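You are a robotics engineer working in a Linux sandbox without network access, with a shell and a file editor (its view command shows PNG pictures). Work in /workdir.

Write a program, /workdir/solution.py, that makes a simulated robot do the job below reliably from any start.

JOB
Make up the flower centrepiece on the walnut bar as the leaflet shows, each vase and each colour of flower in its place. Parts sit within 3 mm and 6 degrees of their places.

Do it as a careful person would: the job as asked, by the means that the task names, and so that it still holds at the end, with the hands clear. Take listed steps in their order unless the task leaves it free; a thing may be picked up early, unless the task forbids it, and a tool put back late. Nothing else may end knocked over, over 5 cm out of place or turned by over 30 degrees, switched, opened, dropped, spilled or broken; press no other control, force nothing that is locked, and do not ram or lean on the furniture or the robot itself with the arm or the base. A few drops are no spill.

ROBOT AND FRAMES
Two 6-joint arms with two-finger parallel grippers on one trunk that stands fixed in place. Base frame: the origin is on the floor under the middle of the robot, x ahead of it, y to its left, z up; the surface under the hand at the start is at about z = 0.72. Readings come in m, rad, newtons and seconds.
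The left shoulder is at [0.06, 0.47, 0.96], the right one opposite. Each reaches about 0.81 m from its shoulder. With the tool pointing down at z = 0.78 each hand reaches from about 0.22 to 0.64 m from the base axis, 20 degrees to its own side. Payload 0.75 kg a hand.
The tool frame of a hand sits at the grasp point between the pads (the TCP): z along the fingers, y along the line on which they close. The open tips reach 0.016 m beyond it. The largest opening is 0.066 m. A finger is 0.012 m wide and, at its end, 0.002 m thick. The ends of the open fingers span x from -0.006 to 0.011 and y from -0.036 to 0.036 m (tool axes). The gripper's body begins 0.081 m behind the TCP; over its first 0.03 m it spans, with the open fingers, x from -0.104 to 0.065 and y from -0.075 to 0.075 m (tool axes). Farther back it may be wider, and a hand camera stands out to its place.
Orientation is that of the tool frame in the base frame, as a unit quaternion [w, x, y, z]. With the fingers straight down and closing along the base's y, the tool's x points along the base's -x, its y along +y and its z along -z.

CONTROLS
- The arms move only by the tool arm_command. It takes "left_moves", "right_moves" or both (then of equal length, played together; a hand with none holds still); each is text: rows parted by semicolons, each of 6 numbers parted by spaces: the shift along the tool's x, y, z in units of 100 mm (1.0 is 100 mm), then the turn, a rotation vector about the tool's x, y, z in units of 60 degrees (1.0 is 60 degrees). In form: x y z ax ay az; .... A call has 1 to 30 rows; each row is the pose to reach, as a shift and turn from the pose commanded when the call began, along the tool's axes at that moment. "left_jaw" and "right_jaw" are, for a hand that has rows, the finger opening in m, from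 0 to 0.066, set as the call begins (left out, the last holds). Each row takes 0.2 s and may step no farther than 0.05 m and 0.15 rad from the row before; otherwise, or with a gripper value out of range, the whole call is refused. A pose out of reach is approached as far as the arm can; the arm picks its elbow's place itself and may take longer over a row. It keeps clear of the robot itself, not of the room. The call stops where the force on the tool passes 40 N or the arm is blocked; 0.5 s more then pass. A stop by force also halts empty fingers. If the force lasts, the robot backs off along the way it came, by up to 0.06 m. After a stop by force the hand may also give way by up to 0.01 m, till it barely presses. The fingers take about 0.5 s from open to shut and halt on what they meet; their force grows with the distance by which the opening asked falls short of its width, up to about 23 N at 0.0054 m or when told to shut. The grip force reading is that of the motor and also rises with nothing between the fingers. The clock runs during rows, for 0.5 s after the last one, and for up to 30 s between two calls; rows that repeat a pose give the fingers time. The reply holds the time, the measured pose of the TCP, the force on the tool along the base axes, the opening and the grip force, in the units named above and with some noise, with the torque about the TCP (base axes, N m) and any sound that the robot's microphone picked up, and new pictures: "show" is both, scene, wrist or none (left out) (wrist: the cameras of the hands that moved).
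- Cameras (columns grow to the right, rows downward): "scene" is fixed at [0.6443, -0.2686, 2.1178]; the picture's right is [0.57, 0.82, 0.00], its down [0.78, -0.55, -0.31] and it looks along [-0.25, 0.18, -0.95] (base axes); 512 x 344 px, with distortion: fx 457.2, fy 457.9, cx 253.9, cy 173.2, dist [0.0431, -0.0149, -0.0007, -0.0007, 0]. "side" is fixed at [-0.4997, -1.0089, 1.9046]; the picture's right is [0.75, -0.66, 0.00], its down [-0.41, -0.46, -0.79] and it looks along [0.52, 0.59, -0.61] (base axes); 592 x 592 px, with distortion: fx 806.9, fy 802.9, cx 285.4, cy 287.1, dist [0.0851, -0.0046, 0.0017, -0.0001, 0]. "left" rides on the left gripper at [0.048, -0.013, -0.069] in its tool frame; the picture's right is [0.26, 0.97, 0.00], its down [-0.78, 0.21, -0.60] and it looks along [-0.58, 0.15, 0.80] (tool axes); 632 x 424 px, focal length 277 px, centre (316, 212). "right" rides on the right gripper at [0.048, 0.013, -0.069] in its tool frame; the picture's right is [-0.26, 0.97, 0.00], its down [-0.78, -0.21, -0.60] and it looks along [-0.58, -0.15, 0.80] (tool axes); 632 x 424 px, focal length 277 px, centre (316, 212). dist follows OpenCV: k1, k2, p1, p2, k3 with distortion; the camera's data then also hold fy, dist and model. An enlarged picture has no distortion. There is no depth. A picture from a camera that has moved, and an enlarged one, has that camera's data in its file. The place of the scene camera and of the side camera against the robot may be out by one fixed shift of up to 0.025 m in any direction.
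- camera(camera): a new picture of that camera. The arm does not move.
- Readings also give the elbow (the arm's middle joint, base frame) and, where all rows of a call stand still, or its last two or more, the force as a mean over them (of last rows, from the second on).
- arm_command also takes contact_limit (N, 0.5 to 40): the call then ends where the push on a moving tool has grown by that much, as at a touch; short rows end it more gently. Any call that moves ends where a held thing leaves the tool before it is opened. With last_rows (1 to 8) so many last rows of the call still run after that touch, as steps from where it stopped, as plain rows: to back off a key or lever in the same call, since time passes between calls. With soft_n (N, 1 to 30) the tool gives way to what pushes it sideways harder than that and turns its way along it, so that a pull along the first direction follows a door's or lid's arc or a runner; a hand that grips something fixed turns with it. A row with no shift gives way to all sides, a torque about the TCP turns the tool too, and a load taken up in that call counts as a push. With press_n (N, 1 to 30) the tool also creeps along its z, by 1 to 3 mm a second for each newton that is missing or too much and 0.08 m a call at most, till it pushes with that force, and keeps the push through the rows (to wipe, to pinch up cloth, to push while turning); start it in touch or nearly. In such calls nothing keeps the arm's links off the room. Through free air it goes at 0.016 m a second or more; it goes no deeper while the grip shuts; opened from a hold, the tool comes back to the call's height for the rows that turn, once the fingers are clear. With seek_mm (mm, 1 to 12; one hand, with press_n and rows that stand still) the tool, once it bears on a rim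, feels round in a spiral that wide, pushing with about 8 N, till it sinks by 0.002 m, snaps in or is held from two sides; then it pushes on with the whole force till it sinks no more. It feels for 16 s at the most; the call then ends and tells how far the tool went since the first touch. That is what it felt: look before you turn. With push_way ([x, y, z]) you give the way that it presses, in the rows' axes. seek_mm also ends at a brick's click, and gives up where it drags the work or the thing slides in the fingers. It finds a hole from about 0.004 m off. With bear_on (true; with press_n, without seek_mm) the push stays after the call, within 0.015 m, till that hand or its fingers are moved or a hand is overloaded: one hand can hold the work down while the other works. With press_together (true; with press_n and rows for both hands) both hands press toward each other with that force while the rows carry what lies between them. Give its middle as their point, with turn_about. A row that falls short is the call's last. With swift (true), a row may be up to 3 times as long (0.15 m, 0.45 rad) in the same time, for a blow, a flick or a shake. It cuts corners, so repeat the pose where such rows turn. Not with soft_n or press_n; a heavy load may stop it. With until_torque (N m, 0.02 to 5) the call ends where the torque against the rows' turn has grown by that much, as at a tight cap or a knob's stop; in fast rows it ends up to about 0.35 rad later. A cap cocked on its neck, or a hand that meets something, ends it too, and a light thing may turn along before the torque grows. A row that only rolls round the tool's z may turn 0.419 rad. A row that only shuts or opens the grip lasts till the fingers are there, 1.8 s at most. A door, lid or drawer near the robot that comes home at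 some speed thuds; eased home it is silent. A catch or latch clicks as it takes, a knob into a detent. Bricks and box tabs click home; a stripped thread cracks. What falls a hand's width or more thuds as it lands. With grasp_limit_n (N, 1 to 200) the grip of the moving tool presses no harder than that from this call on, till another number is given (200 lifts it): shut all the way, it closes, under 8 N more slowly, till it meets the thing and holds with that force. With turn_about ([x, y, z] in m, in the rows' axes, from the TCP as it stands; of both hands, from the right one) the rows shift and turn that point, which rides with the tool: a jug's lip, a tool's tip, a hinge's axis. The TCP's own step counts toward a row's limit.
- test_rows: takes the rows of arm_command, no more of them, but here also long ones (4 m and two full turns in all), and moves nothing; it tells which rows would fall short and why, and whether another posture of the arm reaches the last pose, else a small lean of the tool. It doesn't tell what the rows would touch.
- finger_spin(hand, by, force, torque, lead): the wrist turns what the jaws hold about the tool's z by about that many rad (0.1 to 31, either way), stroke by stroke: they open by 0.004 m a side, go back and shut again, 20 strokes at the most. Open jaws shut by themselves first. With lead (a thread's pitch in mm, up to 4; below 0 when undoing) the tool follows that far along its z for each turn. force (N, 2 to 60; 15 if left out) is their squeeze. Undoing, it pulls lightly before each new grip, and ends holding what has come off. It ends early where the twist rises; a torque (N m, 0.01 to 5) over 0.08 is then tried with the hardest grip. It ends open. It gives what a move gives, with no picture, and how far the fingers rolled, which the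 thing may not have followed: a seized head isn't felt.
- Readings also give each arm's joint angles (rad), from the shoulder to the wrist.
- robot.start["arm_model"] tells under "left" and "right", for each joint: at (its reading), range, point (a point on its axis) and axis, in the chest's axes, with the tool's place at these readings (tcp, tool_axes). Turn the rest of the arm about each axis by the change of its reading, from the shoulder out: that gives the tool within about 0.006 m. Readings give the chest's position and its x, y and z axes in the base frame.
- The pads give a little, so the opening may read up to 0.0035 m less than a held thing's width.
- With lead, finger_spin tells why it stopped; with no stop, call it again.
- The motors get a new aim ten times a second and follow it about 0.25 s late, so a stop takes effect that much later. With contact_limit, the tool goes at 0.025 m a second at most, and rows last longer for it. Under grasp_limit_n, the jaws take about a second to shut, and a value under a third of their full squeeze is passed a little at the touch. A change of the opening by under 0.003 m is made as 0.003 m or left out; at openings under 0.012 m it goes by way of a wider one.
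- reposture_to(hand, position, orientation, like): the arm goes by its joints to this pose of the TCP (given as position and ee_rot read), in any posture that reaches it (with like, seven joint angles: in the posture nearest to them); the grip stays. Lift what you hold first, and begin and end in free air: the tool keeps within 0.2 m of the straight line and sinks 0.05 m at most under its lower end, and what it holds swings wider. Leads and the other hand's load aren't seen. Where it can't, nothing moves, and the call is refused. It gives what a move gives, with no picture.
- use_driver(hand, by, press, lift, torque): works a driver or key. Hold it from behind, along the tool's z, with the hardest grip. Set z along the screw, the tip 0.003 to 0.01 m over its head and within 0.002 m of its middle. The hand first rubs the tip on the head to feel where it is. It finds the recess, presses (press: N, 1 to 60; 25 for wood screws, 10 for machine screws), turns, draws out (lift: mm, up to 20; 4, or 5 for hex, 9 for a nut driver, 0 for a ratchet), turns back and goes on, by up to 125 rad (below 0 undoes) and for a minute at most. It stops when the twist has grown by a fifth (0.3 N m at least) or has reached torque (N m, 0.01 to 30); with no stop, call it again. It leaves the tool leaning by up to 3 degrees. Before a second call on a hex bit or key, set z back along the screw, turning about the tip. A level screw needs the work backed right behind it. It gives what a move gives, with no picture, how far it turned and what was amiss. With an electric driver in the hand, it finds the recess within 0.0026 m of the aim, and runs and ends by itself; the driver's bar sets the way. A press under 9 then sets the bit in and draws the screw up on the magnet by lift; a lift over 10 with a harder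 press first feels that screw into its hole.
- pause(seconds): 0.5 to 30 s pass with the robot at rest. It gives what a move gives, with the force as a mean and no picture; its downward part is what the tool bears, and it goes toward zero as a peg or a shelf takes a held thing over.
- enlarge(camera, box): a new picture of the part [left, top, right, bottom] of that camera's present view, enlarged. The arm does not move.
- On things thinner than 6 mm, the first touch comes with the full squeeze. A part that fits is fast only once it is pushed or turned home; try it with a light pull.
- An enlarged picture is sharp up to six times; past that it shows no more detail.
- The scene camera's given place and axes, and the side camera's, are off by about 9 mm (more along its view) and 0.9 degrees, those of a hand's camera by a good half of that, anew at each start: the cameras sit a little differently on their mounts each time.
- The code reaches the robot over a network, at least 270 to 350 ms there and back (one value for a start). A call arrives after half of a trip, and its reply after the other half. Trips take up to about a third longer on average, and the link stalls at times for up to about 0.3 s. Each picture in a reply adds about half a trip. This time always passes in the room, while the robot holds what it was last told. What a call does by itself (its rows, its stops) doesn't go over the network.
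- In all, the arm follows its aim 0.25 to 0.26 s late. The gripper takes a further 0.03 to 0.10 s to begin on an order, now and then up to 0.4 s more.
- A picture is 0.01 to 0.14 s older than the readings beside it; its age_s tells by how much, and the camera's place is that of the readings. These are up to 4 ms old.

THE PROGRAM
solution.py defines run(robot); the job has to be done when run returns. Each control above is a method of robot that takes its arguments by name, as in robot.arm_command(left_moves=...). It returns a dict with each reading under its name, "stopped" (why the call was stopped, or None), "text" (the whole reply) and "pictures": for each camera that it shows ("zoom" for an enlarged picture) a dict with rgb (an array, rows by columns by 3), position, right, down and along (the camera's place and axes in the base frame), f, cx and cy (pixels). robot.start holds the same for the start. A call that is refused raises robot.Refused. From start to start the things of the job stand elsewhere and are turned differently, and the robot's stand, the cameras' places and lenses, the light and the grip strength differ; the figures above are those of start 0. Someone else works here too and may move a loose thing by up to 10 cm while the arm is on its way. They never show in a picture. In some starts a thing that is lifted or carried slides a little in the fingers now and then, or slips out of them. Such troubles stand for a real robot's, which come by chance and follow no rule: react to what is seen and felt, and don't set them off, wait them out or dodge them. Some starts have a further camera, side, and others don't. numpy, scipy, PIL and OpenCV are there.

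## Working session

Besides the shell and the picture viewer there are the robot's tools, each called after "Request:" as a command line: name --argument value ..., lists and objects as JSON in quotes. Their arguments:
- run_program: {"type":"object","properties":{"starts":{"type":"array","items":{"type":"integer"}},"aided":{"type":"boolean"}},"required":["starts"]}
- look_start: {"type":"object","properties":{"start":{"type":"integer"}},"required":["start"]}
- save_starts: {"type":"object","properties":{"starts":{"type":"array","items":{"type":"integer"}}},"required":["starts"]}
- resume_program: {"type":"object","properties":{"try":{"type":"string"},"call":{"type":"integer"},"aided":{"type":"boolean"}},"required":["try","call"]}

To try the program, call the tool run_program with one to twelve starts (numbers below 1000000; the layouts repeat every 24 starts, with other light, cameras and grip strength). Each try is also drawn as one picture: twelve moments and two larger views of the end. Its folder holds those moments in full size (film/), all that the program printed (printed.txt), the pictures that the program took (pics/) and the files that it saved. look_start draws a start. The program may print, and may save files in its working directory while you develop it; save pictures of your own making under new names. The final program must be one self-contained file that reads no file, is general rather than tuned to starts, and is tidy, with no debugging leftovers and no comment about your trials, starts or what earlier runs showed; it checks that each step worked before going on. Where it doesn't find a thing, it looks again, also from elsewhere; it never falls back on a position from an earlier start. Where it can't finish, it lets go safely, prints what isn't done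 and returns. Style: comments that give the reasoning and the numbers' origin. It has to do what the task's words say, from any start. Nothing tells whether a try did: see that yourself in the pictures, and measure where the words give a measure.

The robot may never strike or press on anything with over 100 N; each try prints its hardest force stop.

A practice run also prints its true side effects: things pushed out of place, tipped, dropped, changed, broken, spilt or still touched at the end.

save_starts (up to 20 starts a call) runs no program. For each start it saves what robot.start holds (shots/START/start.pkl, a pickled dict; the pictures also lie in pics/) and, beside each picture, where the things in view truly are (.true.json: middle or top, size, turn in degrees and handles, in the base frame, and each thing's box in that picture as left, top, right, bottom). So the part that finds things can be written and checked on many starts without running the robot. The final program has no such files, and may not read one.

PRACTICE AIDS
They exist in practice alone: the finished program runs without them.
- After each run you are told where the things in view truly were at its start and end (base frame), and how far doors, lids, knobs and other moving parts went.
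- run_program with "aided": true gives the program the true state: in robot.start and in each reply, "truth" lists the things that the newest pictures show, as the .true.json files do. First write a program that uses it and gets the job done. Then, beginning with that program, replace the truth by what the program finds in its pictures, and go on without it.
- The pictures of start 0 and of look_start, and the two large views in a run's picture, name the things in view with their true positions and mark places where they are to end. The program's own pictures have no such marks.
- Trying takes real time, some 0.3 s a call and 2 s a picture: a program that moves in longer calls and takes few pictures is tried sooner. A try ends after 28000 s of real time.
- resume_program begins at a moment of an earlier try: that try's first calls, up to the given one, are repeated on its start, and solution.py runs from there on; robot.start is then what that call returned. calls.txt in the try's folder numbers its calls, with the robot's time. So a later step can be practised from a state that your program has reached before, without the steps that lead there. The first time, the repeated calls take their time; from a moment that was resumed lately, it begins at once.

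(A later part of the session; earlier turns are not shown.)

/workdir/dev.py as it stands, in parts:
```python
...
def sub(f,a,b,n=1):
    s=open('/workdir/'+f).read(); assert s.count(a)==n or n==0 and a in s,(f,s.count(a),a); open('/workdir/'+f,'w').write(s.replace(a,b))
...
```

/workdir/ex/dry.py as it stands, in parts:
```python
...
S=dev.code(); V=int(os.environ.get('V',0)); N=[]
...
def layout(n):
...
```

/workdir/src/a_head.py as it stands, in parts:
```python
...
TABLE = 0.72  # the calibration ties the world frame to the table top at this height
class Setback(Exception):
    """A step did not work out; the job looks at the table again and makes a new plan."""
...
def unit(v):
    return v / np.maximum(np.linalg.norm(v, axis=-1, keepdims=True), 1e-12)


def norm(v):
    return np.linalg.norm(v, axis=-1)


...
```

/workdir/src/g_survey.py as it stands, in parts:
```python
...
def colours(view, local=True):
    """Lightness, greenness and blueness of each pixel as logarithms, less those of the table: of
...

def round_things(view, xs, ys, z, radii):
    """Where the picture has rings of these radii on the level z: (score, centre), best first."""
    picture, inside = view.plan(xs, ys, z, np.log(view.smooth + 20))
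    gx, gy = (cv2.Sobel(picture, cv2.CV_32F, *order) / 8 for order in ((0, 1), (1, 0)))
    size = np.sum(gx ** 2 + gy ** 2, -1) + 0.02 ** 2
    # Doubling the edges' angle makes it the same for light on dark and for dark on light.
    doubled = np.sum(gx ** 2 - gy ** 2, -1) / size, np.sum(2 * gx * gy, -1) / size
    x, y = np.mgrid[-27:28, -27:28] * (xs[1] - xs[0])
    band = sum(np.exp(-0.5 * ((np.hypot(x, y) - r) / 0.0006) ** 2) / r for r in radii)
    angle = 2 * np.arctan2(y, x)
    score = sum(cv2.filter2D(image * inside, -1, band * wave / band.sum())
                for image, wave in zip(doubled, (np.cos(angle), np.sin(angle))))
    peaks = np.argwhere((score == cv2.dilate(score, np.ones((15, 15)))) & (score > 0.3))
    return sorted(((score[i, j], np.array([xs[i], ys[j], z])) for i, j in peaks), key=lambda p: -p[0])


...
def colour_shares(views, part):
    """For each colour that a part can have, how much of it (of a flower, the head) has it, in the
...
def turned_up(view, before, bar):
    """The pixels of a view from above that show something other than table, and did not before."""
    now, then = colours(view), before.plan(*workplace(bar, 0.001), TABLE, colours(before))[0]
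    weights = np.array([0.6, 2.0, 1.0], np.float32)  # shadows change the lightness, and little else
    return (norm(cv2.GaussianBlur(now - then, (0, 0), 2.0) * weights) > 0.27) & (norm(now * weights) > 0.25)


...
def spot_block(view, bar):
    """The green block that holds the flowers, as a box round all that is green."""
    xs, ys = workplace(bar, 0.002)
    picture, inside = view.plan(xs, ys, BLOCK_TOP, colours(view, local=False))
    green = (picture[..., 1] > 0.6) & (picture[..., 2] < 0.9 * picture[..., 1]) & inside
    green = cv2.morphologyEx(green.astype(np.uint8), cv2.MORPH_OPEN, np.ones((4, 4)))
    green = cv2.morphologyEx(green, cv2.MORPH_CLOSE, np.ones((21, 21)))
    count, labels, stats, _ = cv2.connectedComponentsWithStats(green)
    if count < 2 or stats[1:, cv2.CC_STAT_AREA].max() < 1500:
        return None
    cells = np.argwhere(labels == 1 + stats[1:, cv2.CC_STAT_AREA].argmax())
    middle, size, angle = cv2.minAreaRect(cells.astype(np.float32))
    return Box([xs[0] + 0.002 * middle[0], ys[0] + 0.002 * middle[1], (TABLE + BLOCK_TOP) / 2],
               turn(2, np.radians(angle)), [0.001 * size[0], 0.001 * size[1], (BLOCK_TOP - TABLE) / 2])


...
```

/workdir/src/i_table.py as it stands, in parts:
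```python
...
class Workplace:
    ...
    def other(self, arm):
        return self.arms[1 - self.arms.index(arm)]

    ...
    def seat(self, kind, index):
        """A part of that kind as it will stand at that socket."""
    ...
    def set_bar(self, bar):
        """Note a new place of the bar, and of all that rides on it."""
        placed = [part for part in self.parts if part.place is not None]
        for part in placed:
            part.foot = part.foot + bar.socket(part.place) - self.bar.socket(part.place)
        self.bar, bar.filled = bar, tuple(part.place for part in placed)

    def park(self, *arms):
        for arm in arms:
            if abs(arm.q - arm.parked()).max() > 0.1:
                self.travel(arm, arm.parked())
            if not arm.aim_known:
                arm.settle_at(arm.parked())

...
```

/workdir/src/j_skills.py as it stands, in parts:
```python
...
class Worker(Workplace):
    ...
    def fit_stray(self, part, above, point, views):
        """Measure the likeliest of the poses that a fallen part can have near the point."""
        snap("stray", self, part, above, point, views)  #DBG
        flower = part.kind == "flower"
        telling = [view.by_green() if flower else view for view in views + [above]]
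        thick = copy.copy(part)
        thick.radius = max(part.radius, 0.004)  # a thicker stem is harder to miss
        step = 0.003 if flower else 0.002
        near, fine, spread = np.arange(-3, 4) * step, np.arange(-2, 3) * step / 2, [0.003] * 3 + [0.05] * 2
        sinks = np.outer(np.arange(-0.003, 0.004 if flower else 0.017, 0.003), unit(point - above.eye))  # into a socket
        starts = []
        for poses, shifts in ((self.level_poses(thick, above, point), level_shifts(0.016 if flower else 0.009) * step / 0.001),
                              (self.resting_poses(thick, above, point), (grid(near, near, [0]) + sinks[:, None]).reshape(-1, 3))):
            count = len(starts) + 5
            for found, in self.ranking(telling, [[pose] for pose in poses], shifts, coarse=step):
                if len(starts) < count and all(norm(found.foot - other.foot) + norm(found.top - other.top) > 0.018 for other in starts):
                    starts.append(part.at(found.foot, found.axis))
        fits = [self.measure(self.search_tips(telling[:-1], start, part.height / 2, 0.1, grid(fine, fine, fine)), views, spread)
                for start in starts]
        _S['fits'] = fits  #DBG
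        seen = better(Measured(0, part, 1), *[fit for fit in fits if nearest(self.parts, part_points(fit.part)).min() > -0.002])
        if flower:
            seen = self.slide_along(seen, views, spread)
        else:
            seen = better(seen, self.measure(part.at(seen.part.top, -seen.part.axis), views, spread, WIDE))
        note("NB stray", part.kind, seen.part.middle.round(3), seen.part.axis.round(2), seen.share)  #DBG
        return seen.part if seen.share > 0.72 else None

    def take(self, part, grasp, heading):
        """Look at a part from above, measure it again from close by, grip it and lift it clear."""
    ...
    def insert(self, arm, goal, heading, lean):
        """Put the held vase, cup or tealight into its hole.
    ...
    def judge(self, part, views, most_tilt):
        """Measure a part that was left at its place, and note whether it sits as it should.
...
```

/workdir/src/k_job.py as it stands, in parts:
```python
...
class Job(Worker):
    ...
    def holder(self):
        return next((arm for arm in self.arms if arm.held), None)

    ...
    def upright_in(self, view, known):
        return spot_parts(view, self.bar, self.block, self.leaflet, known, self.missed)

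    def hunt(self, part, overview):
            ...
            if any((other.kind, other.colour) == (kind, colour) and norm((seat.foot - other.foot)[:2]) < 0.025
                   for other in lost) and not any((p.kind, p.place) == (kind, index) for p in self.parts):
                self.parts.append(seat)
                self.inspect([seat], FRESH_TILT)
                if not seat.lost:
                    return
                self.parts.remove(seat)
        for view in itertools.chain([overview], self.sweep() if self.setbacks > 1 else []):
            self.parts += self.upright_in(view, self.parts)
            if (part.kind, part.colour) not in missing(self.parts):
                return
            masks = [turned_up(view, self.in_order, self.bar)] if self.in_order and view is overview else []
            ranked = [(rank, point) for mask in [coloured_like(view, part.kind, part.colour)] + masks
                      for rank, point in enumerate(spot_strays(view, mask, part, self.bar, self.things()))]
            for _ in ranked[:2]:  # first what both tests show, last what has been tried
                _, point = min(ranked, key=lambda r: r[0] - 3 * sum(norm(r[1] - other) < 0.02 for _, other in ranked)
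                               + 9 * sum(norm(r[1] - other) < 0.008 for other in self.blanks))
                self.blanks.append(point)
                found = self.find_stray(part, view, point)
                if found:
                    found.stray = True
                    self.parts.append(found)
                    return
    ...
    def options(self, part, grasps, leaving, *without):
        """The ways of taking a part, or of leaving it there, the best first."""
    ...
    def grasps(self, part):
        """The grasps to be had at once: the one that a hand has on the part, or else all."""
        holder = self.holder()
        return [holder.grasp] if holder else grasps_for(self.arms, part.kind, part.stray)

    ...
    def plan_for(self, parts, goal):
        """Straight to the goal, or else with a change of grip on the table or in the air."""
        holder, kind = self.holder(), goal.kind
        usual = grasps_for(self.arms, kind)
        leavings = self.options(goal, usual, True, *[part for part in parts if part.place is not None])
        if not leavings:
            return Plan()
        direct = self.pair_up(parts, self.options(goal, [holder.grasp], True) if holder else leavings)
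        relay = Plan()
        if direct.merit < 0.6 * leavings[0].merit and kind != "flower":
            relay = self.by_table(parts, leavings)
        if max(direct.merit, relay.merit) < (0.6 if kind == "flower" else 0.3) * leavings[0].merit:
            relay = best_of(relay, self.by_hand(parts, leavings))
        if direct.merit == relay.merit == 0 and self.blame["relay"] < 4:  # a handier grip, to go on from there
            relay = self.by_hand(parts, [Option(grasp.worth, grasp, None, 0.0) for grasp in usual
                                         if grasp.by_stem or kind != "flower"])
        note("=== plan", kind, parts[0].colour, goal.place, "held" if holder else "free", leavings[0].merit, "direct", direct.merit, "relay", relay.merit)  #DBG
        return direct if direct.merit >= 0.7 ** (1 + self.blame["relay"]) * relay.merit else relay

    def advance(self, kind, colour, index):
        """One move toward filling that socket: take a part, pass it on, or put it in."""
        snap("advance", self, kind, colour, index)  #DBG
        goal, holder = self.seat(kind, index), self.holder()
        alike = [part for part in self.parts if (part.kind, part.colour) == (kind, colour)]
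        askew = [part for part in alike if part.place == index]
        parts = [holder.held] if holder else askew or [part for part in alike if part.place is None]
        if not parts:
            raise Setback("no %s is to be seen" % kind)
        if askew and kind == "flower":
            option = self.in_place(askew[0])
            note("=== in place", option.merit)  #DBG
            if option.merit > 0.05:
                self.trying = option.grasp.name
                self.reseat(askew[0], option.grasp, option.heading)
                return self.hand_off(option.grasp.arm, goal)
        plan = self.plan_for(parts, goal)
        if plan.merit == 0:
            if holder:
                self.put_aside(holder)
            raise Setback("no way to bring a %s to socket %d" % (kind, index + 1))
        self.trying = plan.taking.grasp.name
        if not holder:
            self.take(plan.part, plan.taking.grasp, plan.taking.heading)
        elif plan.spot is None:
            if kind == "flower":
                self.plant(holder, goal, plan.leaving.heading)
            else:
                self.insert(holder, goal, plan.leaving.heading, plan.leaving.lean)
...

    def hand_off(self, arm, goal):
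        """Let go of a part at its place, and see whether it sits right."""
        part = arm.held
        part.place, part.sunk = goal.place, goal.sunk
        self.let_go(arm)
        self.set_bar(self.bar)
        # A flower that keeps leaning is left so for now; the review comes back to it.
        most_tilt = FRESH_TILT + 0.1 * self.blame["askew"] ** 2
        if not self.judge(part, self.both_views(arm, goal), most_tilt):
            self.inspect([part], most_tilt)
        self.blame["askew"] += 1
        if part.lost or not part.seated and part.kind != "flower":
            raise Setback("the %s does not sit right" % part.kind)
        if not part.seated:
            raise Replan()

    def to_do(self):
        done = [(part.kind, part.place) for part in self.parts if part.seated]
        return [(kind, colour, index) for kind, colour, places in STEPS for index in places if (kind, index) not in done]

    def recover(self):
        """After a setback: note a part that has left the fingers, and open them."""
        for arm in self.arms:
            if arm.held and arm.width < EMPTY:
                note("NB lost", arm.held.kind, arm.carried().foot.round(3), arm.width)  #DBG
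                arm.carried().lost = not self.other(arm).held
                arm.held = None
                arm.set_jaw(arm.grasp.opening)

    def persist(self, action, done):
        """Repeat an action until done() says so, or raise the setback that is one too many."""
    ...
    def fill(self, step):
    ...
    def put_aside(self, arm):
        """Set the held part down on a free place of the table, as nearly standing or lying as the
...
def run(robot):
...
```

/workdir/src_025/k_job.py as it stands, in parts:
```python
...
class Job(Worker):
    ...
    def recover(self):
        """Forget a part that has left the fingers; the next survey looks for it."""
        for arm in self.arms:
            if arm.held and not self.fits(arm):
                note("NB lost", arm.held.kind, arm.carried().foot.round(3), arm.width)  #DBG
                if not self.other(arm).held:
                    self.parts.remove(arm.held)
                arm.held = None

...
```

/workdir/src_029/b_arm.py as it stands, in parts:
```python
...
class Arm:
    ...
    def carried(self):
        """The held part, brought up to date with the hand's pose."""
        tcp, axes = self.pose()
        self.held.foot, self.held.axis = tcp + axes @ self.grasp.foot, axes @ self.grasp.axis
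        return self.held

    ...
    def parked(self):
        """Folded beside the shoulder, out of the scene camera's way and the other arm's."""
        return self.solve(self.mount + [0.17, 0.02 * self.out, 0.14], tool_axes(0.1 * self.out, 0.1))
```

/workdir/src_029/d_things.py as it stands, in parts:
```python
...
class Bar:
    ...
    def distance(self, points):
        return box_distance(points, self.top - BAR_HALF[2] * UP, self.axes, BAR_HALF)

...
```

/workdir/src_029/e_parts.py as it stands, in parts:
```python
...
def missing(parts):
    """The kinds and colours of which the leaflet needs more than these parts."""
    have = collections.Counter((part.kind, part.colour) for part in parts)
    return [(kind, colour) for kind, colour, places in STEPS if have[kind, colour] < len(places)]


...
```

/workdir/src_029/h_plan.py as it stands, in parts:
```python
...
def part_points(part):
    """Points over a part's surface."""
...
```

```bash
cd /workdir && python3 - <<'E'
import dev
dev.sub('src/j_skills.py','''        return seen.part if seen.share > 0.72 else None
''','''        # An empty socket passes for a cup, and any straight edge for a stem, but for their colours.
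        shares = colour_shares(views + [above], seen.part)
        colour = max(shares, key=shares.get)
        if shares[colour] > 0.3 and (part.kind, colour) in missing(self.parts):
            seen.part.colour = colour
        return seen.part if seen.share > (0.66 if shares[colour] > 0.15 else 0.85) else None
''')
dev.sub('src/k_job.py','''        leavings = self.options(goal, usual, True, *[part for part in parts if part.place is not None])''','''        leavings = self.options(goal, usual, True, *parts[:len(parts) == 1])''')
dev.sub('src/k_job.py','''        parts = [holder.held] if holder else askew or [part for part in alike if part.place is None]
''','''        fallen = [part for part in alike if part.stray][:self.setbacks < 8]  # it may lie in the others' way
        parts = [holder.held] if holder else askew or fallen or [part for part in alike if part.place is None]
''')
dev.sub('src/k_job.py','''                arm.carried().lost = not self.other(arm).held
''','''                if not self.other(arm).held:
                    arm.carried().lost, arm.held.foot[2] = True, TABLE - 0.15  # it is no longer in the hand's way
''')
dev.sub('src/k_job.py','''            self.parts += self.upright_in(view, self.parts)
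            if (part.kind, part.colour) not in missing(self.parts):
                return
            masks''','''            self.parts += self.upright_in(view, self.parts)
            if (part.kind, part.colour) not in missing(self.parts):
                return
            masks''')
dev.sub('src/g_survey.py','''    return (norm(cv2.GaussianBlur(now - then, (0, 0), 2.0) * weights) > 0.27) & (norm(now * weights) > 0.25)
''','''    changed = (norm(cv2.GaussianBlur(now - then, (0, 0), 2.0) * weights) > 0.27) & (norm(now * weights) > 0.25)
    return changed & ~is_green(now)
''')
dev.sub('src/g_survey.py','''    green = (picture[..., 1] > 0.6) & (picture[..., 2] < 0.9 * picture[..., 1]) & inside
    green = cv2.morphologyEx(green.astype(np.uint8)''','''    green = cv2.morphologyEx((is_green(picture) & inside).astype(np.uint8)''')
dev.sub('src/g_survey.py','''def round_things(''','''def is_green(image):
    return (image[..., 1] > 0.6) & (image[..., 2] < 0.9 * image[..., 1])


def round_things(''')
dev.sub('src/g_survey.py','''show something other than table, and did not before''','''show something other than table or block, and did not before''')
E
grep -n "def carried" -A8 src/b_arm.py; cat > ex/dry2.py <<'E'
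"""dry run of using real fallen parts: poses from the notes of drop tests"""
import sys,re; sys.path.insert(0,'/workdir'); sys.path.insert(0,'/workdir/ex')
from dry import *
P={'72':['tall .496 .104 .764 -.38 .93 .02','short .456 .002 .763 -.55 -.84 0','cup .403 -.072 .747 -.58 -.6 .56','cup .39 -.052 .749 .77 0 -.64','red .525 -.313 .733 .97 .17 .16','white .23 -.311 .785 0 0 -1'],
'73':['tall .381 .037 .733 .84 .54 0','short .43 .121 .733 -.81 .58 0','tealight .393 .087 .738 -.63 .77 0','red .583 -.402 .835 0 0 -1'],
'74':['tall .37 .104 .733 .19 .98 0','short .461 -.022 .759 -.86 -.32 -.39','cup .319 -.077 .744 .47 .88 0','red .7 -.457 .733 -.83 -.54 .16'],
'75':['tall .466 -.011 .763 .34 -.94 0','red .608 .017 .733 -.12 -.98 .16'],
'76':['short .489 .081 .763 .34 .94 0','tealight .46 .006 .759 0 0 1','white .656 -.357 .733 -.68 .73 .16'],
'77':['tall .386 .13 .733 -.96 .28 0','short .456 .041 .763 -.68 .73 0','cup .409 -.049 .768 0 0 1','red .461 -.242 .786 0 0 -1','red .418 .272 .732 -.82 -.55 .15'],
'78':['tall .535 .005 .763 -.8 .6 0','cup .392 -.119 .744 -.98 -.22 0','red .692 -.378 .731 -.83 .54 .16'],'79':['tall .614 -.009 .802 0 0 1']}
def trial(J,kind,colour,mid,ax):
    step=[s for s in J.to_do() if s[:2]==(kind,colour)][int(kind!='flower')]
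    for s in J.to_do():
        if s==step: break
        p=[p for p in J.parts if (p.kind,p.colour,p.place)==(s[0],s[1],None)][0]; p.place=s[2]; judge(J,p,0,0); p.sunk=J.seat(p.kind,p.place).sunk
    J.set_bar(J.bar); p=[p for p in J.parts if (p.kind,p.colour,p.place)==(kind,colour,None)][0]
    p.axis=S.unit(ax); p.foot=mid-p.height/2*p.axis; p.sunk=0.; p.stray=True
    for o in J.parts:
        if o is not p and o.distance(S.part_points(p)).min()<0: o.foot=o.foot+[0,0,-.5]
    def survey():
        J.park(*J.arms)
        for q in J.parts:
            if q.lost: q.lost=False; q.stray=True; q.foot=q.foot+S.UP*(S.TABLE-S.part_points(q)[:,2].min())
    J.survey=survey; N.clear(); ok='ok'; S.MOST_SETBACKS=2; J.align=lambda *a:None
    try: J.persist(lambda:J.fill(step),lambda:step not in J.to_do())
    except S.Setback: ok='FAIL'
    o=[]
    for a in N:
        if a[0]=='take': o.append('T%s%g/%d:%.1f'%(a[2][0][0],a[2][1],a[2][2],a[4]))
        if a[0]=='hand over': o.append('H%s%g/%d:%.1f'%(a[2][0][0],a[2][1],a[2][2],a[1]))
        if a[0]=='stood': o.append('>')
        if a[0]=='SETBACK': o.append('{%s}'%str(a[1])[:22])
        if a[0].startswith('NB'): o.append('<%s>'%a[0][3:])
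    return ok+('' if p.place is not None else ' unused')+' '+' '.join(o)
if __name__=='__main__':
  for k in sys.argv[1:]:
    k,*only=k.split(':'); J0=layout(int(k)%24); import copy
    for i,x in enumerate(P[k]):
        if only and str(i) not in only[0]: continue
        J=S.J=copy.copy(J0); J.parts=[copy.copy(p) for p in J0.parts]
        for a in J.arms: a.held=None; a.joints=a.parked()-a.calibration[:6]
        w=x.split(); v=np.array(w[1:],float); fl=w[0] in('red','white','yellow'); t=time.time()
        print(k,i,w[0],v[2],v[5],trial(J,'flower' if fl else w[0],w[0] if fl else None,v[:3],v[3:]),'%ds'%(time.time()-t),flush=True)
E
timeout 570 python3 ex/dry2.py 72 73 74 > /tmp/a.txt 2>&1 & timeout 570 python3 ex/dry2.py 75 76 77 78 79 > /tmp/b.txt 2>&1; wait; cat /tmp/a.txt /tmp/b.txt | cut -c1-220
```

```text
107:    def carried(self):
108-        """The held part, brought up to date with the hand's pose."""
109-        tcp, axes = self.pose()
110-        self.held.foot, self.held.axis = tcp + axes @ self.grasp.foot, axes @ self.grasp.axis
111-        return self.held
112-
113-    def solve(self, tcp, axes):
114-        """The posture for a pose (or for arrays of poses), with the wrist bent the usual way."""
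115-        first = reach_to(tcp - axes[..., 2] * HAND - self.shoulder)
72 0 tall 0.764 0.02 ok Tl0.088/75:0.6 4s
72 1 short 0.763 0.0 ok Tr0.066/62:0.6 4s
72 2 cup 0.747 0.56 ok Tr0.028/30:0.9 5s
72 3 cup 0.749 -0.64 ok Tl0.008/-130:0.9 Hr0.028/30:0.9 22s
72 4 red 0.733 0.16 ok Tr0.126/80:0.8 5s
72 5 white 0.785 -1.0 ok Tr0.025/155:1.0 Hl0.126/72:1.0 10s
73 0 tall 0.733 0.0 ok Tl0.05/70:0.7 > Tr0.088/65:1.0 26s
73 1 short 0.733 0.0 ok Tl0.066/68:0.6 > Tr0.066/74:0.8 8s
73 2 tealight 0.738 0.0 ok Tl0.0166/50:0.5 > Tr0.0166/40:0.9 15s
73 3 red 0.835 -1.0 ok Tr0.025/130:1.0 Hl0.055/50:0.8 Hr0.126/62:1.0 13s
74 0 tall 0.733 0.0 ok Tl0.088/75:0.3 27s
74 1 short 0.759 -0.39 ok Tr0.03/-70:0.5 Hl0.062/65:0.9 29s
74 2 cup 0.744 0.0 ok Tl0.028/56:0.9 5s
74 3 red 0.733 0.16 ok Tr0.126/40:0.9 3s
75 0 tall 0.763 0.0 ok Tr0.05/-50:0.5 26s
75 1 red 0.733 0.16 FAIL unused {no way to bring a flow} {no way to bring a flow} {no way to bring a flow} 5s
76 0 short 0.763 0.0 ok Tr0.03/130:0.2 Hl0.066/68:0.9 28s
76 1 tealight 0.759 1.0 ok Tl0.0166/40:0.9 4s
76 2 white 0.733 0.16 ok Tr0.126/80:0.9 3s
77 0 tall 0.733 0.0 ok Tl0.05/-50:0.7 > Tr0.088/30:1.0 14s
77 1 short 0.763 0.0 ok Tl0.066/62:0.5 5s
77 2 cup 0.768 1.0 ok Tr0.028/30:1.1 5s
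77 3 red 0.786 -1.0 ok Tr0.025/110:1.0 Hl0.126/40:1.0 11s
77 4 red 0.732 0.15 ok Tl0.126/62:1.0 3s
78 0 tall 0.763 0.0 ok Tl0.025/-50:0.3 Hr0.088/65:0.0 53s
78 1 cup 0.744 0.0 ok Tr0.008/90:1.0 Hl0.028/30:0.8 29s
78 2 red 0.731 0.16 ok Tr0.126/62:0.6 3s
79 0 tall 0.802 1.0 ok Tr0.088/65:0.8 2s
```

```bash
cd /workdir && python3 - <<'E'
import dev
dev.sub('src/k_job.py','''            if holder:
                self.put_aside(holder)
            raise Setback("no way''','''            self.clear_away()
            raise Setback("no way''')
dev.sub('src/k_job.py','''    def hand_off(self''','''    def clear_away(self):
        """Move the held part, or else a fallen one, to a free place where there are more ways to take it."""
        for part in self.parts:
            if part.stray and not self.holder():
                for option in self.options(part, self.grasps(part), False)[:1]:
                    self.take(part, option.grasp, option.heading)
        if self.holder():
            self.put_aside(self.holder())

    def hand_off(self''')
dev.sub('src/k_job.py','for _ in ranked[:2]:','for _ in ranked[:3]:')
E
rm -rf src_030; cp -r src src_030; python3 build.py dev ex/t11.py
```

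```text
2707 lines
```

Request:
run_program --starts '[80,81,82,83,84,85,86,87]' --aided true

```text
start 80: the program ran to its end; ended at 2427 s after 883 calls; force stops 0; side effects: none; picture: runs/030_start80/film.png
truly, at the start (base frame, m): walnut bar middle [0.488, -0.03, 0.735], turned -102.0 degrees; short bud vase middle [0.463, 0.37, 0.757], turned -74.0 degrees; chrysanthemum middle [0.43, -0.302, 0.795], turned -86.0 degrees; tall bud vase middle [0.584, 0.334, 0.772], turned -65.0 degrees; chrysanthemum middle [0.491, -0.356, 0.795], turned -86.0 degrees; short bud vase middle [0.447, 0.309, 0.757], turned -80.0 degrees; chrysanthemum middle [0.373, -0.305, 0.795], turned -86.0 degrees; tall bud vase middle [0.379, 0.208, 0.772], turned -127.0 degrees; chrysanthemum middle [0.377, -0.363, 0.795], turned -86.0 degrees; short bud vase middle [0.45, 0.262, 0.757], turned -112.0 degrees; chrysanthemum middle [0.548, -0.353, 0.795], turned -86.0 degrees; tall bud vase middle [0.548, 0.205, 0.772], turned -97.0 degrees; chrysanthemum middle [0.544, -0.295, 0.795], turned -86.0 degrees; short bud vase middle [0.462, 0.203, 0.757], turned -103.0 degrees; chrysanthemum middle [0.434, -0.36, 0.795], turned -86.0 degrees; candle cup middle [0.301, 0.007, 0.737], turned -119.0 degrees
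truly, at the end (base frame, m): walnut bar middle [0.489, -0.03, 0.735], turned -102.0 degrees; short bud vase middle [0.463, 0.37, 0.757], turned -74.0 degrees; chrysanthemum middle [0.43, -0.302, 0.795], turned -86.0 degrees; tall bud vase middle [0.584, 0.334, 0.772], turned -65.0 degrees; chrysanthemum middle [0.491, -0.357, 0.795], turned -86.0 degrees; short bud vase middle [0.447, 0.309, 0.757], turned -80.0 degrees; chrysanthemum middle [0.324, 0.085, 0.732], turned 33.0 degrees; tall bud vase middle [0.515, -0.035, 0.784], turned -173.0 degrees; chrysanthemum middle [0.377, -0.364, 0.795], turned -86.0 degrees; short bud vase middle [0.527, 0.016, 0.769], turned 59.0 degrees; chrysanthemum middle [0.544, -0.347, 0.795], turned -86.0 degrees; tall bud vase middle [0.548, 0.205, 0.772], turned -96.0 degrees; chrysanthemum middle [0.52, -0.034, 0.841], turned 35.0 degrees; short bud vase middle [0.379, 0.002, 0.757], turned 3.0 degrees; chrysanthemum middle [0.434, -0.36, 0.795], turned -86.0 degrees; candle cup middle [0.301, 0.007, 0.737], turned -119.0 degrees
The centrepiece is made up.

start 81: the program ran to its end; ended at 1563 s after 563 calls; force stops 0; side effects: none; picture: runs/030_start81/film.png
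truly, at the start (base frame, m): walnut bar middle [0.55, 0.026, 0.735], turned -88.0 degrees; short bud vase middle [0.505, 0.413, 0.757], turned -77.0 degrees; chrysanthemum middle [0.536, -0.291, 0.795], turned -86.0 degrees; tall bud vase middle [0.556, 0.435, 0.772], turned -118.0 degrees; chrysanthemum middle [0.597, -0.345, 0.795], turned -86.0 degrees; short bud vase middle [0.413, 0.326, 0.757], turned -92.0 degrees; chrysanthemum middle [0.479, -0.295, 0.795], turned -86.0 degrees; tall bud vase middle [0.443, 0.24, 0.772], turned -67.0 degrees; chrysanthemum middle [0.483, -0.353, 0.795], turned -86.0 degrees; short bud vase middle [0.563, 0.316, 0.757], turned -97.0 degrees; chrysanthemum middle [0.654, -0.342, 0.795], turned -86.0 degrees; tall bud vase middle [0.612, 0.252, 0.772], turned -106.0 degrees; chrysanthemum middle [0.65, -0.284, 0.795], turned -86.0 degrees; short bud vase middle [0.548, 0.258, 0.757], turned -61.0 degrees; chrysanthemum middle [0.54, -0.349, 0.795], turned -86.0 degrees; candle cup middle [0.415, 0.075, 0.737], turned -92.0 degrees
truly, at the end (base frame, m): walnut bar middle [0.551, 0.026, 0.735], turned -88.0 degrees; short bud vase middle [0.505, 0.413, 0.757], turned -77.0 degrees; chrysanthemum middle [0.536, -0.292, 0.795], turned -86.0 degrees; tall bud vase middle [0.556, 0.435, 0.772], turned -118.0 degrees; chrysanthemum middle [0.597, -0.346, 0.795], turned -86.0 degrees; short bud vase middle [0.413, 0.326, 0.757], turned -92.0 degrees; chrysanthemum middle [0.572, 0.078, 0.811], turned 56.0 degrees; tall bud vase middle [0.578, 0.027, 0.784], turned -91.0 degrees; chrysanthemum middle [0.636, 0.059, 0.735], turned 13.0 degrees; short bud vase middle [0.563, 0.316, 0.757], turned -97.0 degrees; chrysanthemum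 middle [0.654, -0.342, 0.795], turned -86.0 degrees; tall bud vase middle [0.612, 0.252, 0.772], turned -106.0 degrees; chrysanthemum middle [0.65, -0.284, 0.795], turned -86.0 degrees; short bud vase middle [0.576, 0.079, 0.769], turned -53.0 degrees; chrysanthemum middle [0.54, -0.349, 0.795], turned -86.0 degrees; candle cup middle [0.526, 0.024, 0.749], turned -130.0 degrees
The centrepiece is made up.

start 82: the program ran to its end; ended at 1505 s after 481 calls; force stops 0; side effects: none; picture: runs/030_start82/film.png
truly, at the start (base frame, m): walnut bar middle [0.474, -0.015, 0.735], turned -100.0 degrees; short bud vase middle [0.467, 0.325, 0.757], turned -89.0 degrees; chrysanthemum middle [0.449, -0.331, 0.795], turned -98.0 degrees; tall bud vase middle [0.593, 0.363, 0.772], turned -84.0 degrees; chrysanthemum middle [0.497, -0.397, 0.795], turned -98.0 degrees; short bud vase middle [0.512, 0.232, 0.757], turned -73.0 degrees; chrysanthemum middle [0.392, -0.324, 0.795], turned -98.0 degrees; tall bud vase middle [0.382, 0.282, 0.772], turned -106.0 degrees; chrysanthemum middle [0.384, -0.381, 0.795], turned -98.0 degrees; short bud vase middle [0.551, 0.317, 0.757], turned -117.0 degrees; chrysanthemum middle [0.554, -0.405, 0.795], turned -98.0 degrees; tall bud vase middle [0.438, 0.263, 0.772], turned -110.0 degrees; chrysanthemum middle [0.562, -0.347, 0.795], turned -98.0 degrees; short bud vase middle [0.411, 0.209, 0.757], turned -89.0 degrees; chrysanthemum middle [0.441, -0.389, 0.795], turned -98.0 degrees; candle cup middle [0.272, -0.006, 0.737], turned -69.0 degrees
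truly, at the end (base frame, m): walnut bar middle [0.474, -0.015, 0.735], turned -100.0 degrees; short bud vase middle [0.467, 0.325, 0.757], turned -89.0 degrees; chrysanthemum middle [0.449, -0.332, 0.795], turned -98.0 degrees; tall bud vase middle [0.593, 0.363, 0.772], turned -84.0 degrees; chrysanthemum middle [0.497, -0.397, 0.795], turned -98.0 degrees; short bud vase middle [0.492, 0.053, 0.788], turned 178.0 degrees; chrysanthemum middle [0.392, -0.324, 0.795], turned -98.0 degrees; tall bud vase middle [0.382, 0.282, 0.772], turned -106.0 degrees; chrysanthemum middle [0.405, -0.381, 0.825], turned -96.0 degrees; short bud vase middle [0.551, 0.317, 0.757], turned -117.0 degrees; chrysanthemum middle [0.553, -0.405, 0.795], turned -98.0 degrees; tall bud vase middle [0.501, -0.02, 0.784], turned 32.0 degrees; chrysanthemum middle [0.505, -0.018, 0.841], turned -31.0 degrees; short bud vase middle [0.411, 0.209, 0.757], turned -89.0 degrees; chrysanthemum middle [0.444, -0.389, 0.795], turned -97.0 degrees; candle cup middle [0.272, -0.006, 0.737], turned -69.0 degrees
The centrepiece is made up.

start 83: the program ran to its end; ended at 1658 s after 596 calls; force stops 0; side effects: none; picture: runs/030_start83/film.png
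truly, at the start (base frame, m): walnut bar middle [0.481, -0.033, 0.735], turned -100.0 degrees; short bud vase middle [0.532, 0.351, 0.757], turned -103.0 degrees; chrysanthemum middle [0.368, -0.295, 0.795], turned -96.0 degrees; tall bud vase middle [0.607, 0.341, 0.772], turned -115.0 degrees; chrysanthemum middle [0.419, -0.358, 0.795], turned -96.0 degrees; short bud vase middle [0.399, 0.383, 0.757], turned -76.0 degrees; chrysanthemum middle [0.312, -0.289, 0.795], turned -96.0 degrees; tall bud vase middle [0.38, 0.252, 0.772], turned -58.0 degrees; chrysanthemum middle [0.306, -0.347, 0.795], turned -96.0 degrees; short bud vase middle [0.511, 0.302, 0.757], turned -56.0 degrees; chrysanthemum middle [0.476, -0.364, 0.795], turned -96.0 degrees; tall bud vase middle [0.497, 0.225, 0.772], turned -54.0 degrees; chrysanthemum middle [0.482, -0.306, 0.795], turned -96.0 degrees; short bud vase middle [0.56, 0.244, 0.757], turned -120.0 degrees; chrysanthemum middle [0.363, -0.353, 0.795], turned -96.0 degrees; candle cup middle [0.299, 0.031, 0.737], turned -114.0 degrees
truly, at the end (base frame, m): walnut bar middle [0.481, -0.032, 0.735], turned -100.0 degrees; short bud vase middle [0.532, 0.351, 0.757], turned -103.0 degrees; chrysanthemum middle [0.368, -0.295, 0.795], turned -96.0 degrees; tall bud vase middle [0.607, 0.341, 0.772], turned -115.0 degrees; chrysanthemum middle [0.419, -0.358, 0.795], turned -96.0 degrees; short bud vase middle [0.519, 0.014, 0.769], turned 111.0 degrees; chrysanthemum middle [0.312, -0.289, 0.795], turned -96.0 degrees; tall bud vase middle [0.508, -0.038, 0.784], turned 49.0 degrees; chrysanthemum middle [0.306, -0.347, 0.795], turned -96.0 degrees; short bud vase middle [0.511, 0.302, 0.757], turned -56.0 degrees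; chrysanthemum middle [0.514, 0.013, 0.811], turned 85.0 degrees; tall bud vase middle [0.497, 0.225, 0.772], turned -54.0 degrees; chrysanthemum middle [0.513, -0.04, 0.841], turned 52.0 degrees; short bud vase middle [0.56, 0.244, 0.757], turned -120.0 degrees; chrysanthemum middle [0.363, -0.353, 0.795], turned -96.0 degrees; candle cup middle [0.3, -0.003, 0.737], turned -114.0 degrees
The centrepiece is made up.

start 84: the program ran to its end; ended at 1985 s after 617 calls; force stops 0; side effects: none; picture: runs/030_start84/film.png
truly, at the start (base frame, m): walnut bar middle [0.502, -0.041, 0.735], turned -98.0 degrees; short bud vase middle [0.448, 0.365, 0.757], turned -94.0 degrees; chrysanthemum middle [0.32, -0.316, 0.795], turned -82.0 degrees; tall bud vase middle [0.402, 0.277, 0.772], turned -72.0 degrees; chrysanthemum middle [0.385, -0.366, 0.795], turned -82.0 degrees; short bud vase middle [0.336, 0.366, 0.757], turned -90.0 degrees; chrysanthemum middle [0.264, -0.324, 0.795], turned -82.0 degrees; tall bud vase middle [0.459, 0.267, 0.772], turned -73.0 degrees; chrysanthemum middle [0.272, -0.382, 0.795], turned -82.0 degrees; short bud vase middle [0.57, 0.239, 0.757], turned -108.0 degrees; chrysanthemum middle [0.441, -0.357, 0.795], turned -82.0 degrees; tall bud vase middle [0.513, 0.221, 0.772], turned -85.0 degrees; chrysanthemum middle [0.433, -0.3, 0.795], turned -82.0 degrees; short bud vase middle [0.414, 0.204, 0.757], turned -109.0 degrees; chrysanthemum middle [0.328, -0.374, 0.795], turned -82.0 degrees; candle cup middle [0.285, 0.032, 0.737], turned -119.0 degrees
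truly, at the end (base frame, m): walnut bar middle [0.502, -0.041, 0.735], turned -98.0 degrees; short bud vase middle [0.447, 0.366, 0.758], turned -94.0 degrees; chrysanthemum middle [0.322, -0.31, 0.795], turned -81.0 degrees; tall bud vase middle [0.343, 0.231, 0.733], turned -89.0 degrees; chrysanthemum middle [0.385, -0.366, 0.795], turned -82.0 degrees; short bud vase middle [0.537, 0.007, 0.769], turned 69.0 degrees; chrysanthemum middle [0.332, -0.346, 0.835], turned -77.0 degrees; tall bud vase middle [0.302, 0.01, 0.733], turned -11.0 degrees; chrysanthemum middle [0.272, -0.382, 0.795], turned -82.0 degrees; short bud vase middle [0.57, 0.239, 0.757], turned -108.0 degrees; chrysanthemum middle [0.441, -0.357, 0.795], turned -82.0 degrees; tall bud vase middle [0.513, 0.221, 0.772], turned -85.0 degrees; chrysanthemum middle [0.433, -0.3, 0.795], turned -82.0 degrees; short bud vase middle [0.414, 0.204, 0.757], turned -109.0 degrees; chrysanthemum middle [0.33, -0.373, 0.795], turned -83.0 degrees; candle cup middle [0.477, -0.037, 0.749], turned -120.0 degrees
The centrepiece is made up.

start 85: the program ran to its end; ended at 1744 s after 635 calls; force stops 0; side effects: none; picture: runs/030_start85/film.png
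truly, at the start (base frame, m): walnut bar middle [0.48, -0.052, 0.735], turned -101.0 degrees; short bud vase middle [0.499, 0.363, 0.757], turned -68.0 degrees; chrysanthemum middle [0.366, -0.32, 0.795], turned -87.0 degrees; tall bud vase middle [0.379, 0.276, 0.772], turned -129.0 degrees; chrysanthemum middle [0.426, -0.374, 0.795], turned -87.0 degrees; short bud vase middle [0.326, 0.37, 0.757], turned -117.0 degrees; chrysanthemum middle [0.309, -0.323, 0.795], turned -87.0 degrees; tall bud vase middle [0.381, 0.223, 0.772], turned -128.0 degrees; chrysanthemum middle [0.312, -0.381, 0.795], turned -87.0 degrees; short bud vase middle [0.435, 0.324, 0.757], turned -106.0 degrees; chrysanthemum middle [0.483, -0.371, 0.795], turned -87.0 degrees; tall bud vase middle [0.539, 0.235, 0.772], turned -119.0 degrees; chrysanthemum middle [0.479, -0.313, 0.795], turned -87.0 degrees; short bud vase middle [0.435, 0.218, 0.757], turned -70.0 degrees; chrysanthemum middle [0.369, -0.377, 0.795], turned -87.0 degrees; candle cup middle [0.309, 0.035, 0.737], turned -88.0 degrees
truly, at the end (base frame, m): walnut bar middle [0.48, -0.052, 0.735], turned -101.0 degrees; short bud vase middle [0.517, -0.006, 0.769], turned -39.0 degrees; chrysanthemum middle [0.365, -0.319, 0.795], turned -87.0 degrees; tall bud vase middle [0.379, 0.276, 0.772], turned -129.0 degrees; chrysanthemum middle [0.425, -0.374, 0.795], turned -87.0 degrees; short bud vase middle [0.326, 0.37, 0.757], turned -117.0 degrees; chrysanthemum middle [0.513, -0.005, 0.811], turned 63.0 degrees; tall bud vase middle [0.507, -0.058, 0.784], turned -47.0 degrees; chrysanthemum middle [0.511, -0.061, 0.841], turned 73.0 degrees; short bud vase middle [0.435, 0.324, 0.757], turned -106.0 degrees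; chrysanthemum middle [0.482, -0.371, 0.795], turned -87.0 degrees; tall bud vase middle [0.539, 0.235, 0.772], turned -119.0 degrees; chrysanthemum middle [0.479, -0.313, 0.795], turned -87.0 degrees; short bud vase middle [0.435, 0.218, 0.757], turned -70.0 degrees; chrysanthemum middle [0.368, -0.377, 0.795], turned -87.0 degrees; candle cup middle [0.309, 0.035, 0.737], turned -88.0 degrees
The centrepiece is made up.

start 86: the program ran to its end; ended at 1541 s after 599 calls; force stops 0; side effects: none; picture: runs/030_start86/film.png
truly, at the start (base frame, m): walnut bar middle [0.484, -0.026, 0.735], turned -101.0 degrees; short bud vase middle [0.43, 0.377, 0.757], turned -78.0 degrees; chrysanthemum middle [0.331, -0.302, 0.795], turned -93.0 degrees; tall bud vase middle [0.524, 0.364, 0.772], turned -127.0 degrees; chrysanthemum middle [0.385, -0.363, 0.795], turned -93.0 degrees; short bud vase middle [0.376, 0.284, 0.757], turned -112.0 degrees; chrysanthemum middle [0.274, -0.299, 0.795], turned -93.0 degrees; tall bud vase middle [0.434, 0.264, 0.772], turned -87.0 degrees; chrysanthemum middle [0.271, -0.357, 0.795], turned -93.0 degrees; short bud vase middle [0.571, 0.288, 0.757], turned -67.0 degrees; chrysanthemum middle [0.442, -0.366, 0.795], turned -93.0 degrees; tall bud vase middle [0.535, 0.24, 0.772], turned -82.0 degrees; chrysanthemum middle [0.445, -0.308, 0.795], turned -93.0 degrees; short bud vase middle [0.38, 0.237, 0.757], turned -89.0 degrees; chrysanthemum middle [0.328, -0.36, 0.795], turned -93.0 degrees; candle cup middle [0.313, 0.057, 0.737], turned -84.0 degrees
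truly, at the end (base frame, m): walnut bar middle [0.485, -0.025, 0.735], turned -101.0 degrees; short bud vase middle [0.43, 0.377, 0.757], turned -78.0 degrees; chrysanthemum middle [0.331, -0.302, 0.795], turned -93.0 degrees; tall bud vase middle [0.512, -0.03, 0.784], turned -108.0 degrees; chrysanthemum middle [0.385, -0.363, 0.795], turned -93.0 degrees; short bud vase middle [0.376, 0.284, 0.757], turned -112.0 degrees; chrysanthemum middle [0.274, -0.299, 0.795], turned -93.0 degrees; tall bud vase middle [0.434, 0.264, 0.772], turned -87.0 degrees; chrysanthemum middle [0.271, -0.357, 0.795], turned -93.0 degrees; short bud vase middle [0.283, -0.045, 0.757], turned 164.0 degrees; chrysanthemum middle [0.59, 0.169, 0.732], turned -9.0 degrees; tall bud vase middle [0.535, 0.24, 0.772], turned -82.0 degrees; chrysanthemum middle [0.542, -0.053, 0.752], turned -93.0 degrees; short bud vase middle [0.521, 0.021, 0.769], turned 132.0 degrees; chrysanthemum middle [0.328, -0.36, 0.795], turned -93.0 degrees; candle cup middle [0.313, 0.057, 0.737], turned -84.0 degrees
The centrepiece is made up.

start 87: the program ran to its end; ended at 1621 s after 558 calls; force stops 0; side effects: centre red2 on the floor; picture: runs/030_start87/film.png
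truly, at the start (base frame, m): walnut bar middle [0.506, 0.02, 0.735], turned -97.0 degrees; short bud vase middle [0.519, 0.371, 0.757], turned -61.0 degrees; chrysanthemum middle [0.473, -0.293, 0.795], turned -94.0 degrees; tall bud vase middle [0.614, 0.386, 0.772], turned -97.0 degrees; chrysanthemum middle [0.526, -0.355, 0.795], turned -94.0 degrees; short bud vase middle [0.463, 0.391, 0.757], turned -69.0 degrees; chrysanthemum middle [0.417, -0.289, 0.795], turned -94.0 degrees; tall bud vase middle [0.516, 0.323, 0.772], turned -102.0 degrees; chrysanthemum middle [0.412, -0.347, 0.795], turned -94.0 degrees; short bud vase middle [0.579, 0.263, 0.757], turned -60.0 degrees; chrysanthemum middle [0.583, -0.359, 0.795], turned -94.0 degrees; tall bud vase middle [0.467, 0.315, 0.772], turned -100.0 degrees; chrysanthemum middle [0.587, -0.301, 0.795], turned -94.0 degrees; short bud vase middle [0.472, 0.255, 0.757], turned -94.0 degrees; chrysanthemum middle [0.469, -0.351, 0.795], turned -94.0 degrees; candle cup middle [0.373, 0.098, 0.737], turned -100.0 degrees
truly, at the end (base frame, m): walnut bar middle [0.507, 0.02, 0.735], turned -97.0 degrees; short bud vase middle [0.519, 0.371, 0.757], turned -61.0 degrees; chrysanthemum middle [0.473, -0.294, 0.795], turned -94.0 degrees; tall bud vase middle [0.614, 0.386, 0.772], turned -97.0 degrees; chrysanthemum middle [0.526, -0.356, 0.795], turned -94.0 degrees; short bud vase middle [0.463, 0.391, 0.757], turned -69.0 degrees; chrysanthemum middle [0.536, 0.07, 0.811], turned -149.0 degrees; tall bud vase middle [0.516, 0.323, 0.772], turned -102.0 degrees; chrysanthemum middle [-0.084, -0.818, 0.012], turned 115.0 degrees; short bud vase middle [0.58, 0.263, 0.757], turned -60.0 degrees; chrysanthemum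 middle [0.583, -0.36, 0.795], turned -94.0 degrees; tall bud vase middle [0.534, 0.016, 0.784], turned 158.0 degrees; chrysanthemum middle [0.539, 0.017, 0.841], turned -23.0 degrees; short bud vase middle [0.54, 0.069, 0.769], turned 144.0 degrees; chrysanthemum middle [0.469, -0.352, 0.795], turned -94.0 degrees; candle cup middle [0.373, 0.098, 0.737], turned -100.0 degrees
The centrepiece is made up.
```

```bash
cd /workdir; cat > ex/sum2.py <<'E'
# terse summary for drop tests
import sys,subprocess,re
t=subprocess.run(['python3','/workdir/ex/sum.py',sys.argv[1],'99999'],capture_output=True,text=True).stdout
t=re.sub(r'\{drop@\d+\} <lost [^>]*> ','',t); t=re.sub(r'<true [^>]*> ?','',t); t=re.sub(r'<hunt [^>]*> ','',t); t=re.sub(r'<mouth (\d\.\d)\d*@\d+>',r'm\1',t)
t=re.sub(r'<DROP (\w+) [^>]*@(\d+)>',r'\n  D \1@\2',t)
t=re.sub(r'<stray \w+ \[(.*?)\] \[.* (\S+)\] 0?(\S{3})\S*@(\d+)>'.replace('.* ','[^]]*? '),lambda m:'s(%s)'%m[3] if float(m[3])<.66 else 's(%s %s %s@%s)'%(' '.join(m[1].split()),m[2],m[3],m[4]),t)
t=re.sub(r'(\{[^}@]*)@(\d+)\}(?: \1@\d+\})+',r'\1@\2}+',t); t=re.sub(r'\n +TRUTH.*','',t)
print(t)
E
python3 ex/sum2.py 030 | cut -c1-420
```

```text
start80 
  D tall@95 ta3 
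  D short@168 s(0.454 0.189 0.732 0.02 .72@186) m0.4 sh2 <gone short 2@243> {short does not sit right@243} <gone short 2@281> <stray short [0.502 0.2   0.733] [ 0.9  -0.44 -0.  ] 0.8371@286> m0.3 R@309 > <stray short [0.376 0.007 0.755] [ 0.01  0.   -1.  ] 0.8009@370> m0.3 
  D cup@385 s(0.319 -0.094 0.743 -0.01 .89@404) m0.6 H cu8 
  D tealight@484 te8 
  D red@540 <stray flower [ 0.613 -0.346  0.788] [ 0.01 -0.01 -1.  ] 0.9280@558> H fl3 2.7d 
  D white@661 s(0.258 -0.315 0.732 0.17 .94@679) R@700 H {stem missed the vase@738}+ R@767 {stem missed the vase@784}+ <put aside flower [0.354 0.053 0.748] [ 0.83 -0.54  0.16]@822> s(0.292 0.078 0.733 0.15 .93@846) {stem missed the vase@875} <GIVE UP ('flower', 'white', 2)@875> <put aside flower [0.351 0.035 0.752] [ 0.54 -0.83  0.13]@875> <inspect@882> 

start81 
  D tall@94 <stray tall [0.566 0.134 0.763] [ 1.    0.01 -0.  ] 0.9270@113> m0.1 H ta3 
  D short@195 <gone short 2@234> s(0.522 0.081 0.762 -0.01 .96@238) m0.9 sh2 
  D cup@301 cu8 
  D tealight@365 te8x2@413 
  D red@438 <stray flower [0.641 0.059 0.735] [-0.06 -0.99  0.1 ] 0.9286@456> {no way to bring a flower to socket 4@458}+ <GIVE UP ('flower', 'red', 3)@483> 
  D white@503 s(.64) s(0.332 -0.084 0.732 0.15 .94@528) fl2 2.3d <inspect@559> 

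start82 
  D tall@96 s(0.515 0.014 0.763 -0.02 .93@115) m0.9 H ta3 
  D short@200 s(0.474 -0.411 0.732 -0.05 .84@219) m0.0 {no way to bring a short to socket 3@223}+ <GIVE UP ('short', None, 2)@253> 
  D cup@270 <stray cup [ 0.411 -0.027  0.768] [ 0.02 -0.    1.  ] 0.9267@288> cu8 
  D tealight@345 te8 
  D red@412 s(0.411 -0.417 0.734 0.01 .79@430) s(.62) s(.50) fl3 2.9d <inspect@477> 

start83 
  D tall@95 <stray tall [0.345 0.081 0.732] [ 0.27 -0.96 -0.  ] 0.9085@115> m0.2 > ta3 
  D short@208 <stray short [0.451 0.346 0.73 ] [-0.3   0.95  0.  ] 0.8707@226> m0.7 sh2 
  D cup@284 cu8 
  D tealight@347 te8 
  D red@406 s(.65) s(0.571 -0.4 0.734 0.15 .96@430) R@450 H fl3 2.9d 
  D white@512 s(0.294 -0.036 0.732 0.16 .90@530) fl2 8.0d (-0 3.8 0.1 0.1 -8 0.9@568) R@568 <reseat 2 ('left', 0.126, 40) -28.0000@568> 8.4d (0.4 4.2 -0.1 0.1 -8.4 0.9@574) fl2 2.3d <inspect@593> 

start84 
  D tall@95 <stray tall [0.343 0.234 0.732] [-1.   -0.02  0.  ] 0.9540@115> m0.1 {no way to bring a tall to socket 4@118}+ <GIVE UP ('tall', None, 3)@148> 
  D short@166 s(0.467 0.208 0.732 -0.01 .97@185) m0.4 s(.44) <stray short [0.479 0.375 0.73 ] [ 0.36  0.93 -0.  ] 0.8685@196> m0.9 sh2 
  D cup@253 <gone cup 8@292> s(0.481 -0.037 0.76 0.75 .92@298) cu8 
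  D tealight@349 te8 
  D white@413 s(.50) s(0.431 -0.145 0.725 0.01 .95@438) <put aside tall [0.281 0.041 0.74 ] [-0.17  0.99  0.  ]@447> {no way to bring a flower to socket 3@451} s(0.275 0.072 0.733 -0.02 .97@468) m0.3 <put aside tall [0.341 0.088 0.743] [ 0.17 -0.98 -0.  ]@481> {no way to bring a flower to socket 3@485} s(0.347 0.064 0.733] [ 0.19 -0.98 0. ] 0.9307@501> m0.1 <put aside tall [0.301 0.048 0.742] [ 0.17 -0.99 0. ]@515> {

start85 
  D tall@96 <stray tall [0.3   0.235 0.732] [-0.9   0.43  0.  ] 0.9194@116> m0.8 H ta3 
  D short@197 R@221 sh2 
  D cup@262 <gone cup 8@301> s(.54) s(0.462 -0.043 0.76 0.77 .89@311) > cu8 
  D tealight@401 te8 
  D red@465 s(0.587 -0.077 0.787 -1. .93@483) H fl3 2.4d 
  D white@562 s(0.524 -0.194 0.752 -0.17 .97@581) H fl2 2.8d <inspect@632> 
start86 
  D tall@94 <gone tall 3@132> <stray tall [0.48  0.022 0.762] [-0.97  0.22 -0.  ] 0.9482@136> m0.7 ta3 
  D short@207 s(0.513 0.306 0.732 0.03 .90@225) m0.8 H > sh2 
  D cup@338 cu8 
  D tealight@405 te8 
  D red@475 s(0.54 -0.056 0.751 -0.21 .89@493) {no way to bring a flower to socket 4@494}+ <GIVE UP ('flower', 'red', 3)@524> 
  D white@542 s(0.583 0.2 0.726 0.16 .94@567) {no way to bring a flower to socket 3@568}+ <GIVE UP ('flower', 'white', 2)@598> <inspect@598> 

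start87 
  D tall@93 <stray tall [0.407 0.343 0.733] [-0.85  0.53  0.  ] 0.9118@111> m0.8 ta3 
  D short@172 R@197 sh2 
  D cup@244 cu8 
  D tealight@304 te8 
  D red@368 s(0.378 -0.311 0.729 0.12 .77@386) s(.54) fl3 2.8d s(0.609 -0.318 0.768 0.06 .71@444) s(.58) s(0.377 -0.307 0.73 0.26 .74@454) 
  D white@470 s(0.42 -0.181 0.786 -1. .97@487) R@509 H fl2 1.8d <inspect@555> 
```

```bash
cd /workdir && for f in runs/02[5-9]*/notes.txt runs/030*/notes.txt; do grep -n "SETBACK.*\(held t\|no longer\)" $f | while IFS=: read n rest; do echo "$(dirname $f | cut -c6-) $(sed -n "$((n+1)),$((n+2))p" $f | grep -o 'NB lost.*' | cut -c9-50) | after: $(head -$n $f | grep -o '\] \(take\|shut\|insert\|hand over\|home\|lowered\|stood\|slid\|upright\|=== plan\) *[a-z]*' | tail -2 | tr '\n' ' ') $(echo $rest | grep -o '^\[[0-9]*') $(echo $rest | grep -o 'row [0-9]*')"; done; done
```

```text
025_start24 flower [0.253 0.482 0.96 ] 0.0000 | after: ] insert flower ] lowered   [2025 row 19
025_start30 short [0.459 0.249 0.8  ] 0.0000 | after: ] shut  ] === plan short  [289 row 5
025_start34 tall [0.588 0.365 0.819] 0.0000 | after: ] shut  ] === plan tall  [157 row 5
026_start38 tall [0.379 0.001 0.816] 0.0000 | after: ] take tall ] shut   [205 row 16
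027_start63 short [0.512 0.369 0.836] 0.0000 | after: ] shut  ] === plan short  [290 row 6
027_start63 flower [0.497 0.279 0.944] 0.0000 | after: ] === plan flower ] === plan flower  [1133 row 20
028_start52 short [0.464 0.306 0.735] 0.0000 | after: ] take short ] shut   [287 row 4
028_start54 flower [0.299 0.105 0.731] 0.0000 | after: ] insert flower ] lowered   [1717 row 16
029_start77 tall [0.515 0.382 0.813] 0.0000 | after: ] shut  ] === plan tall  [129 row 5
```

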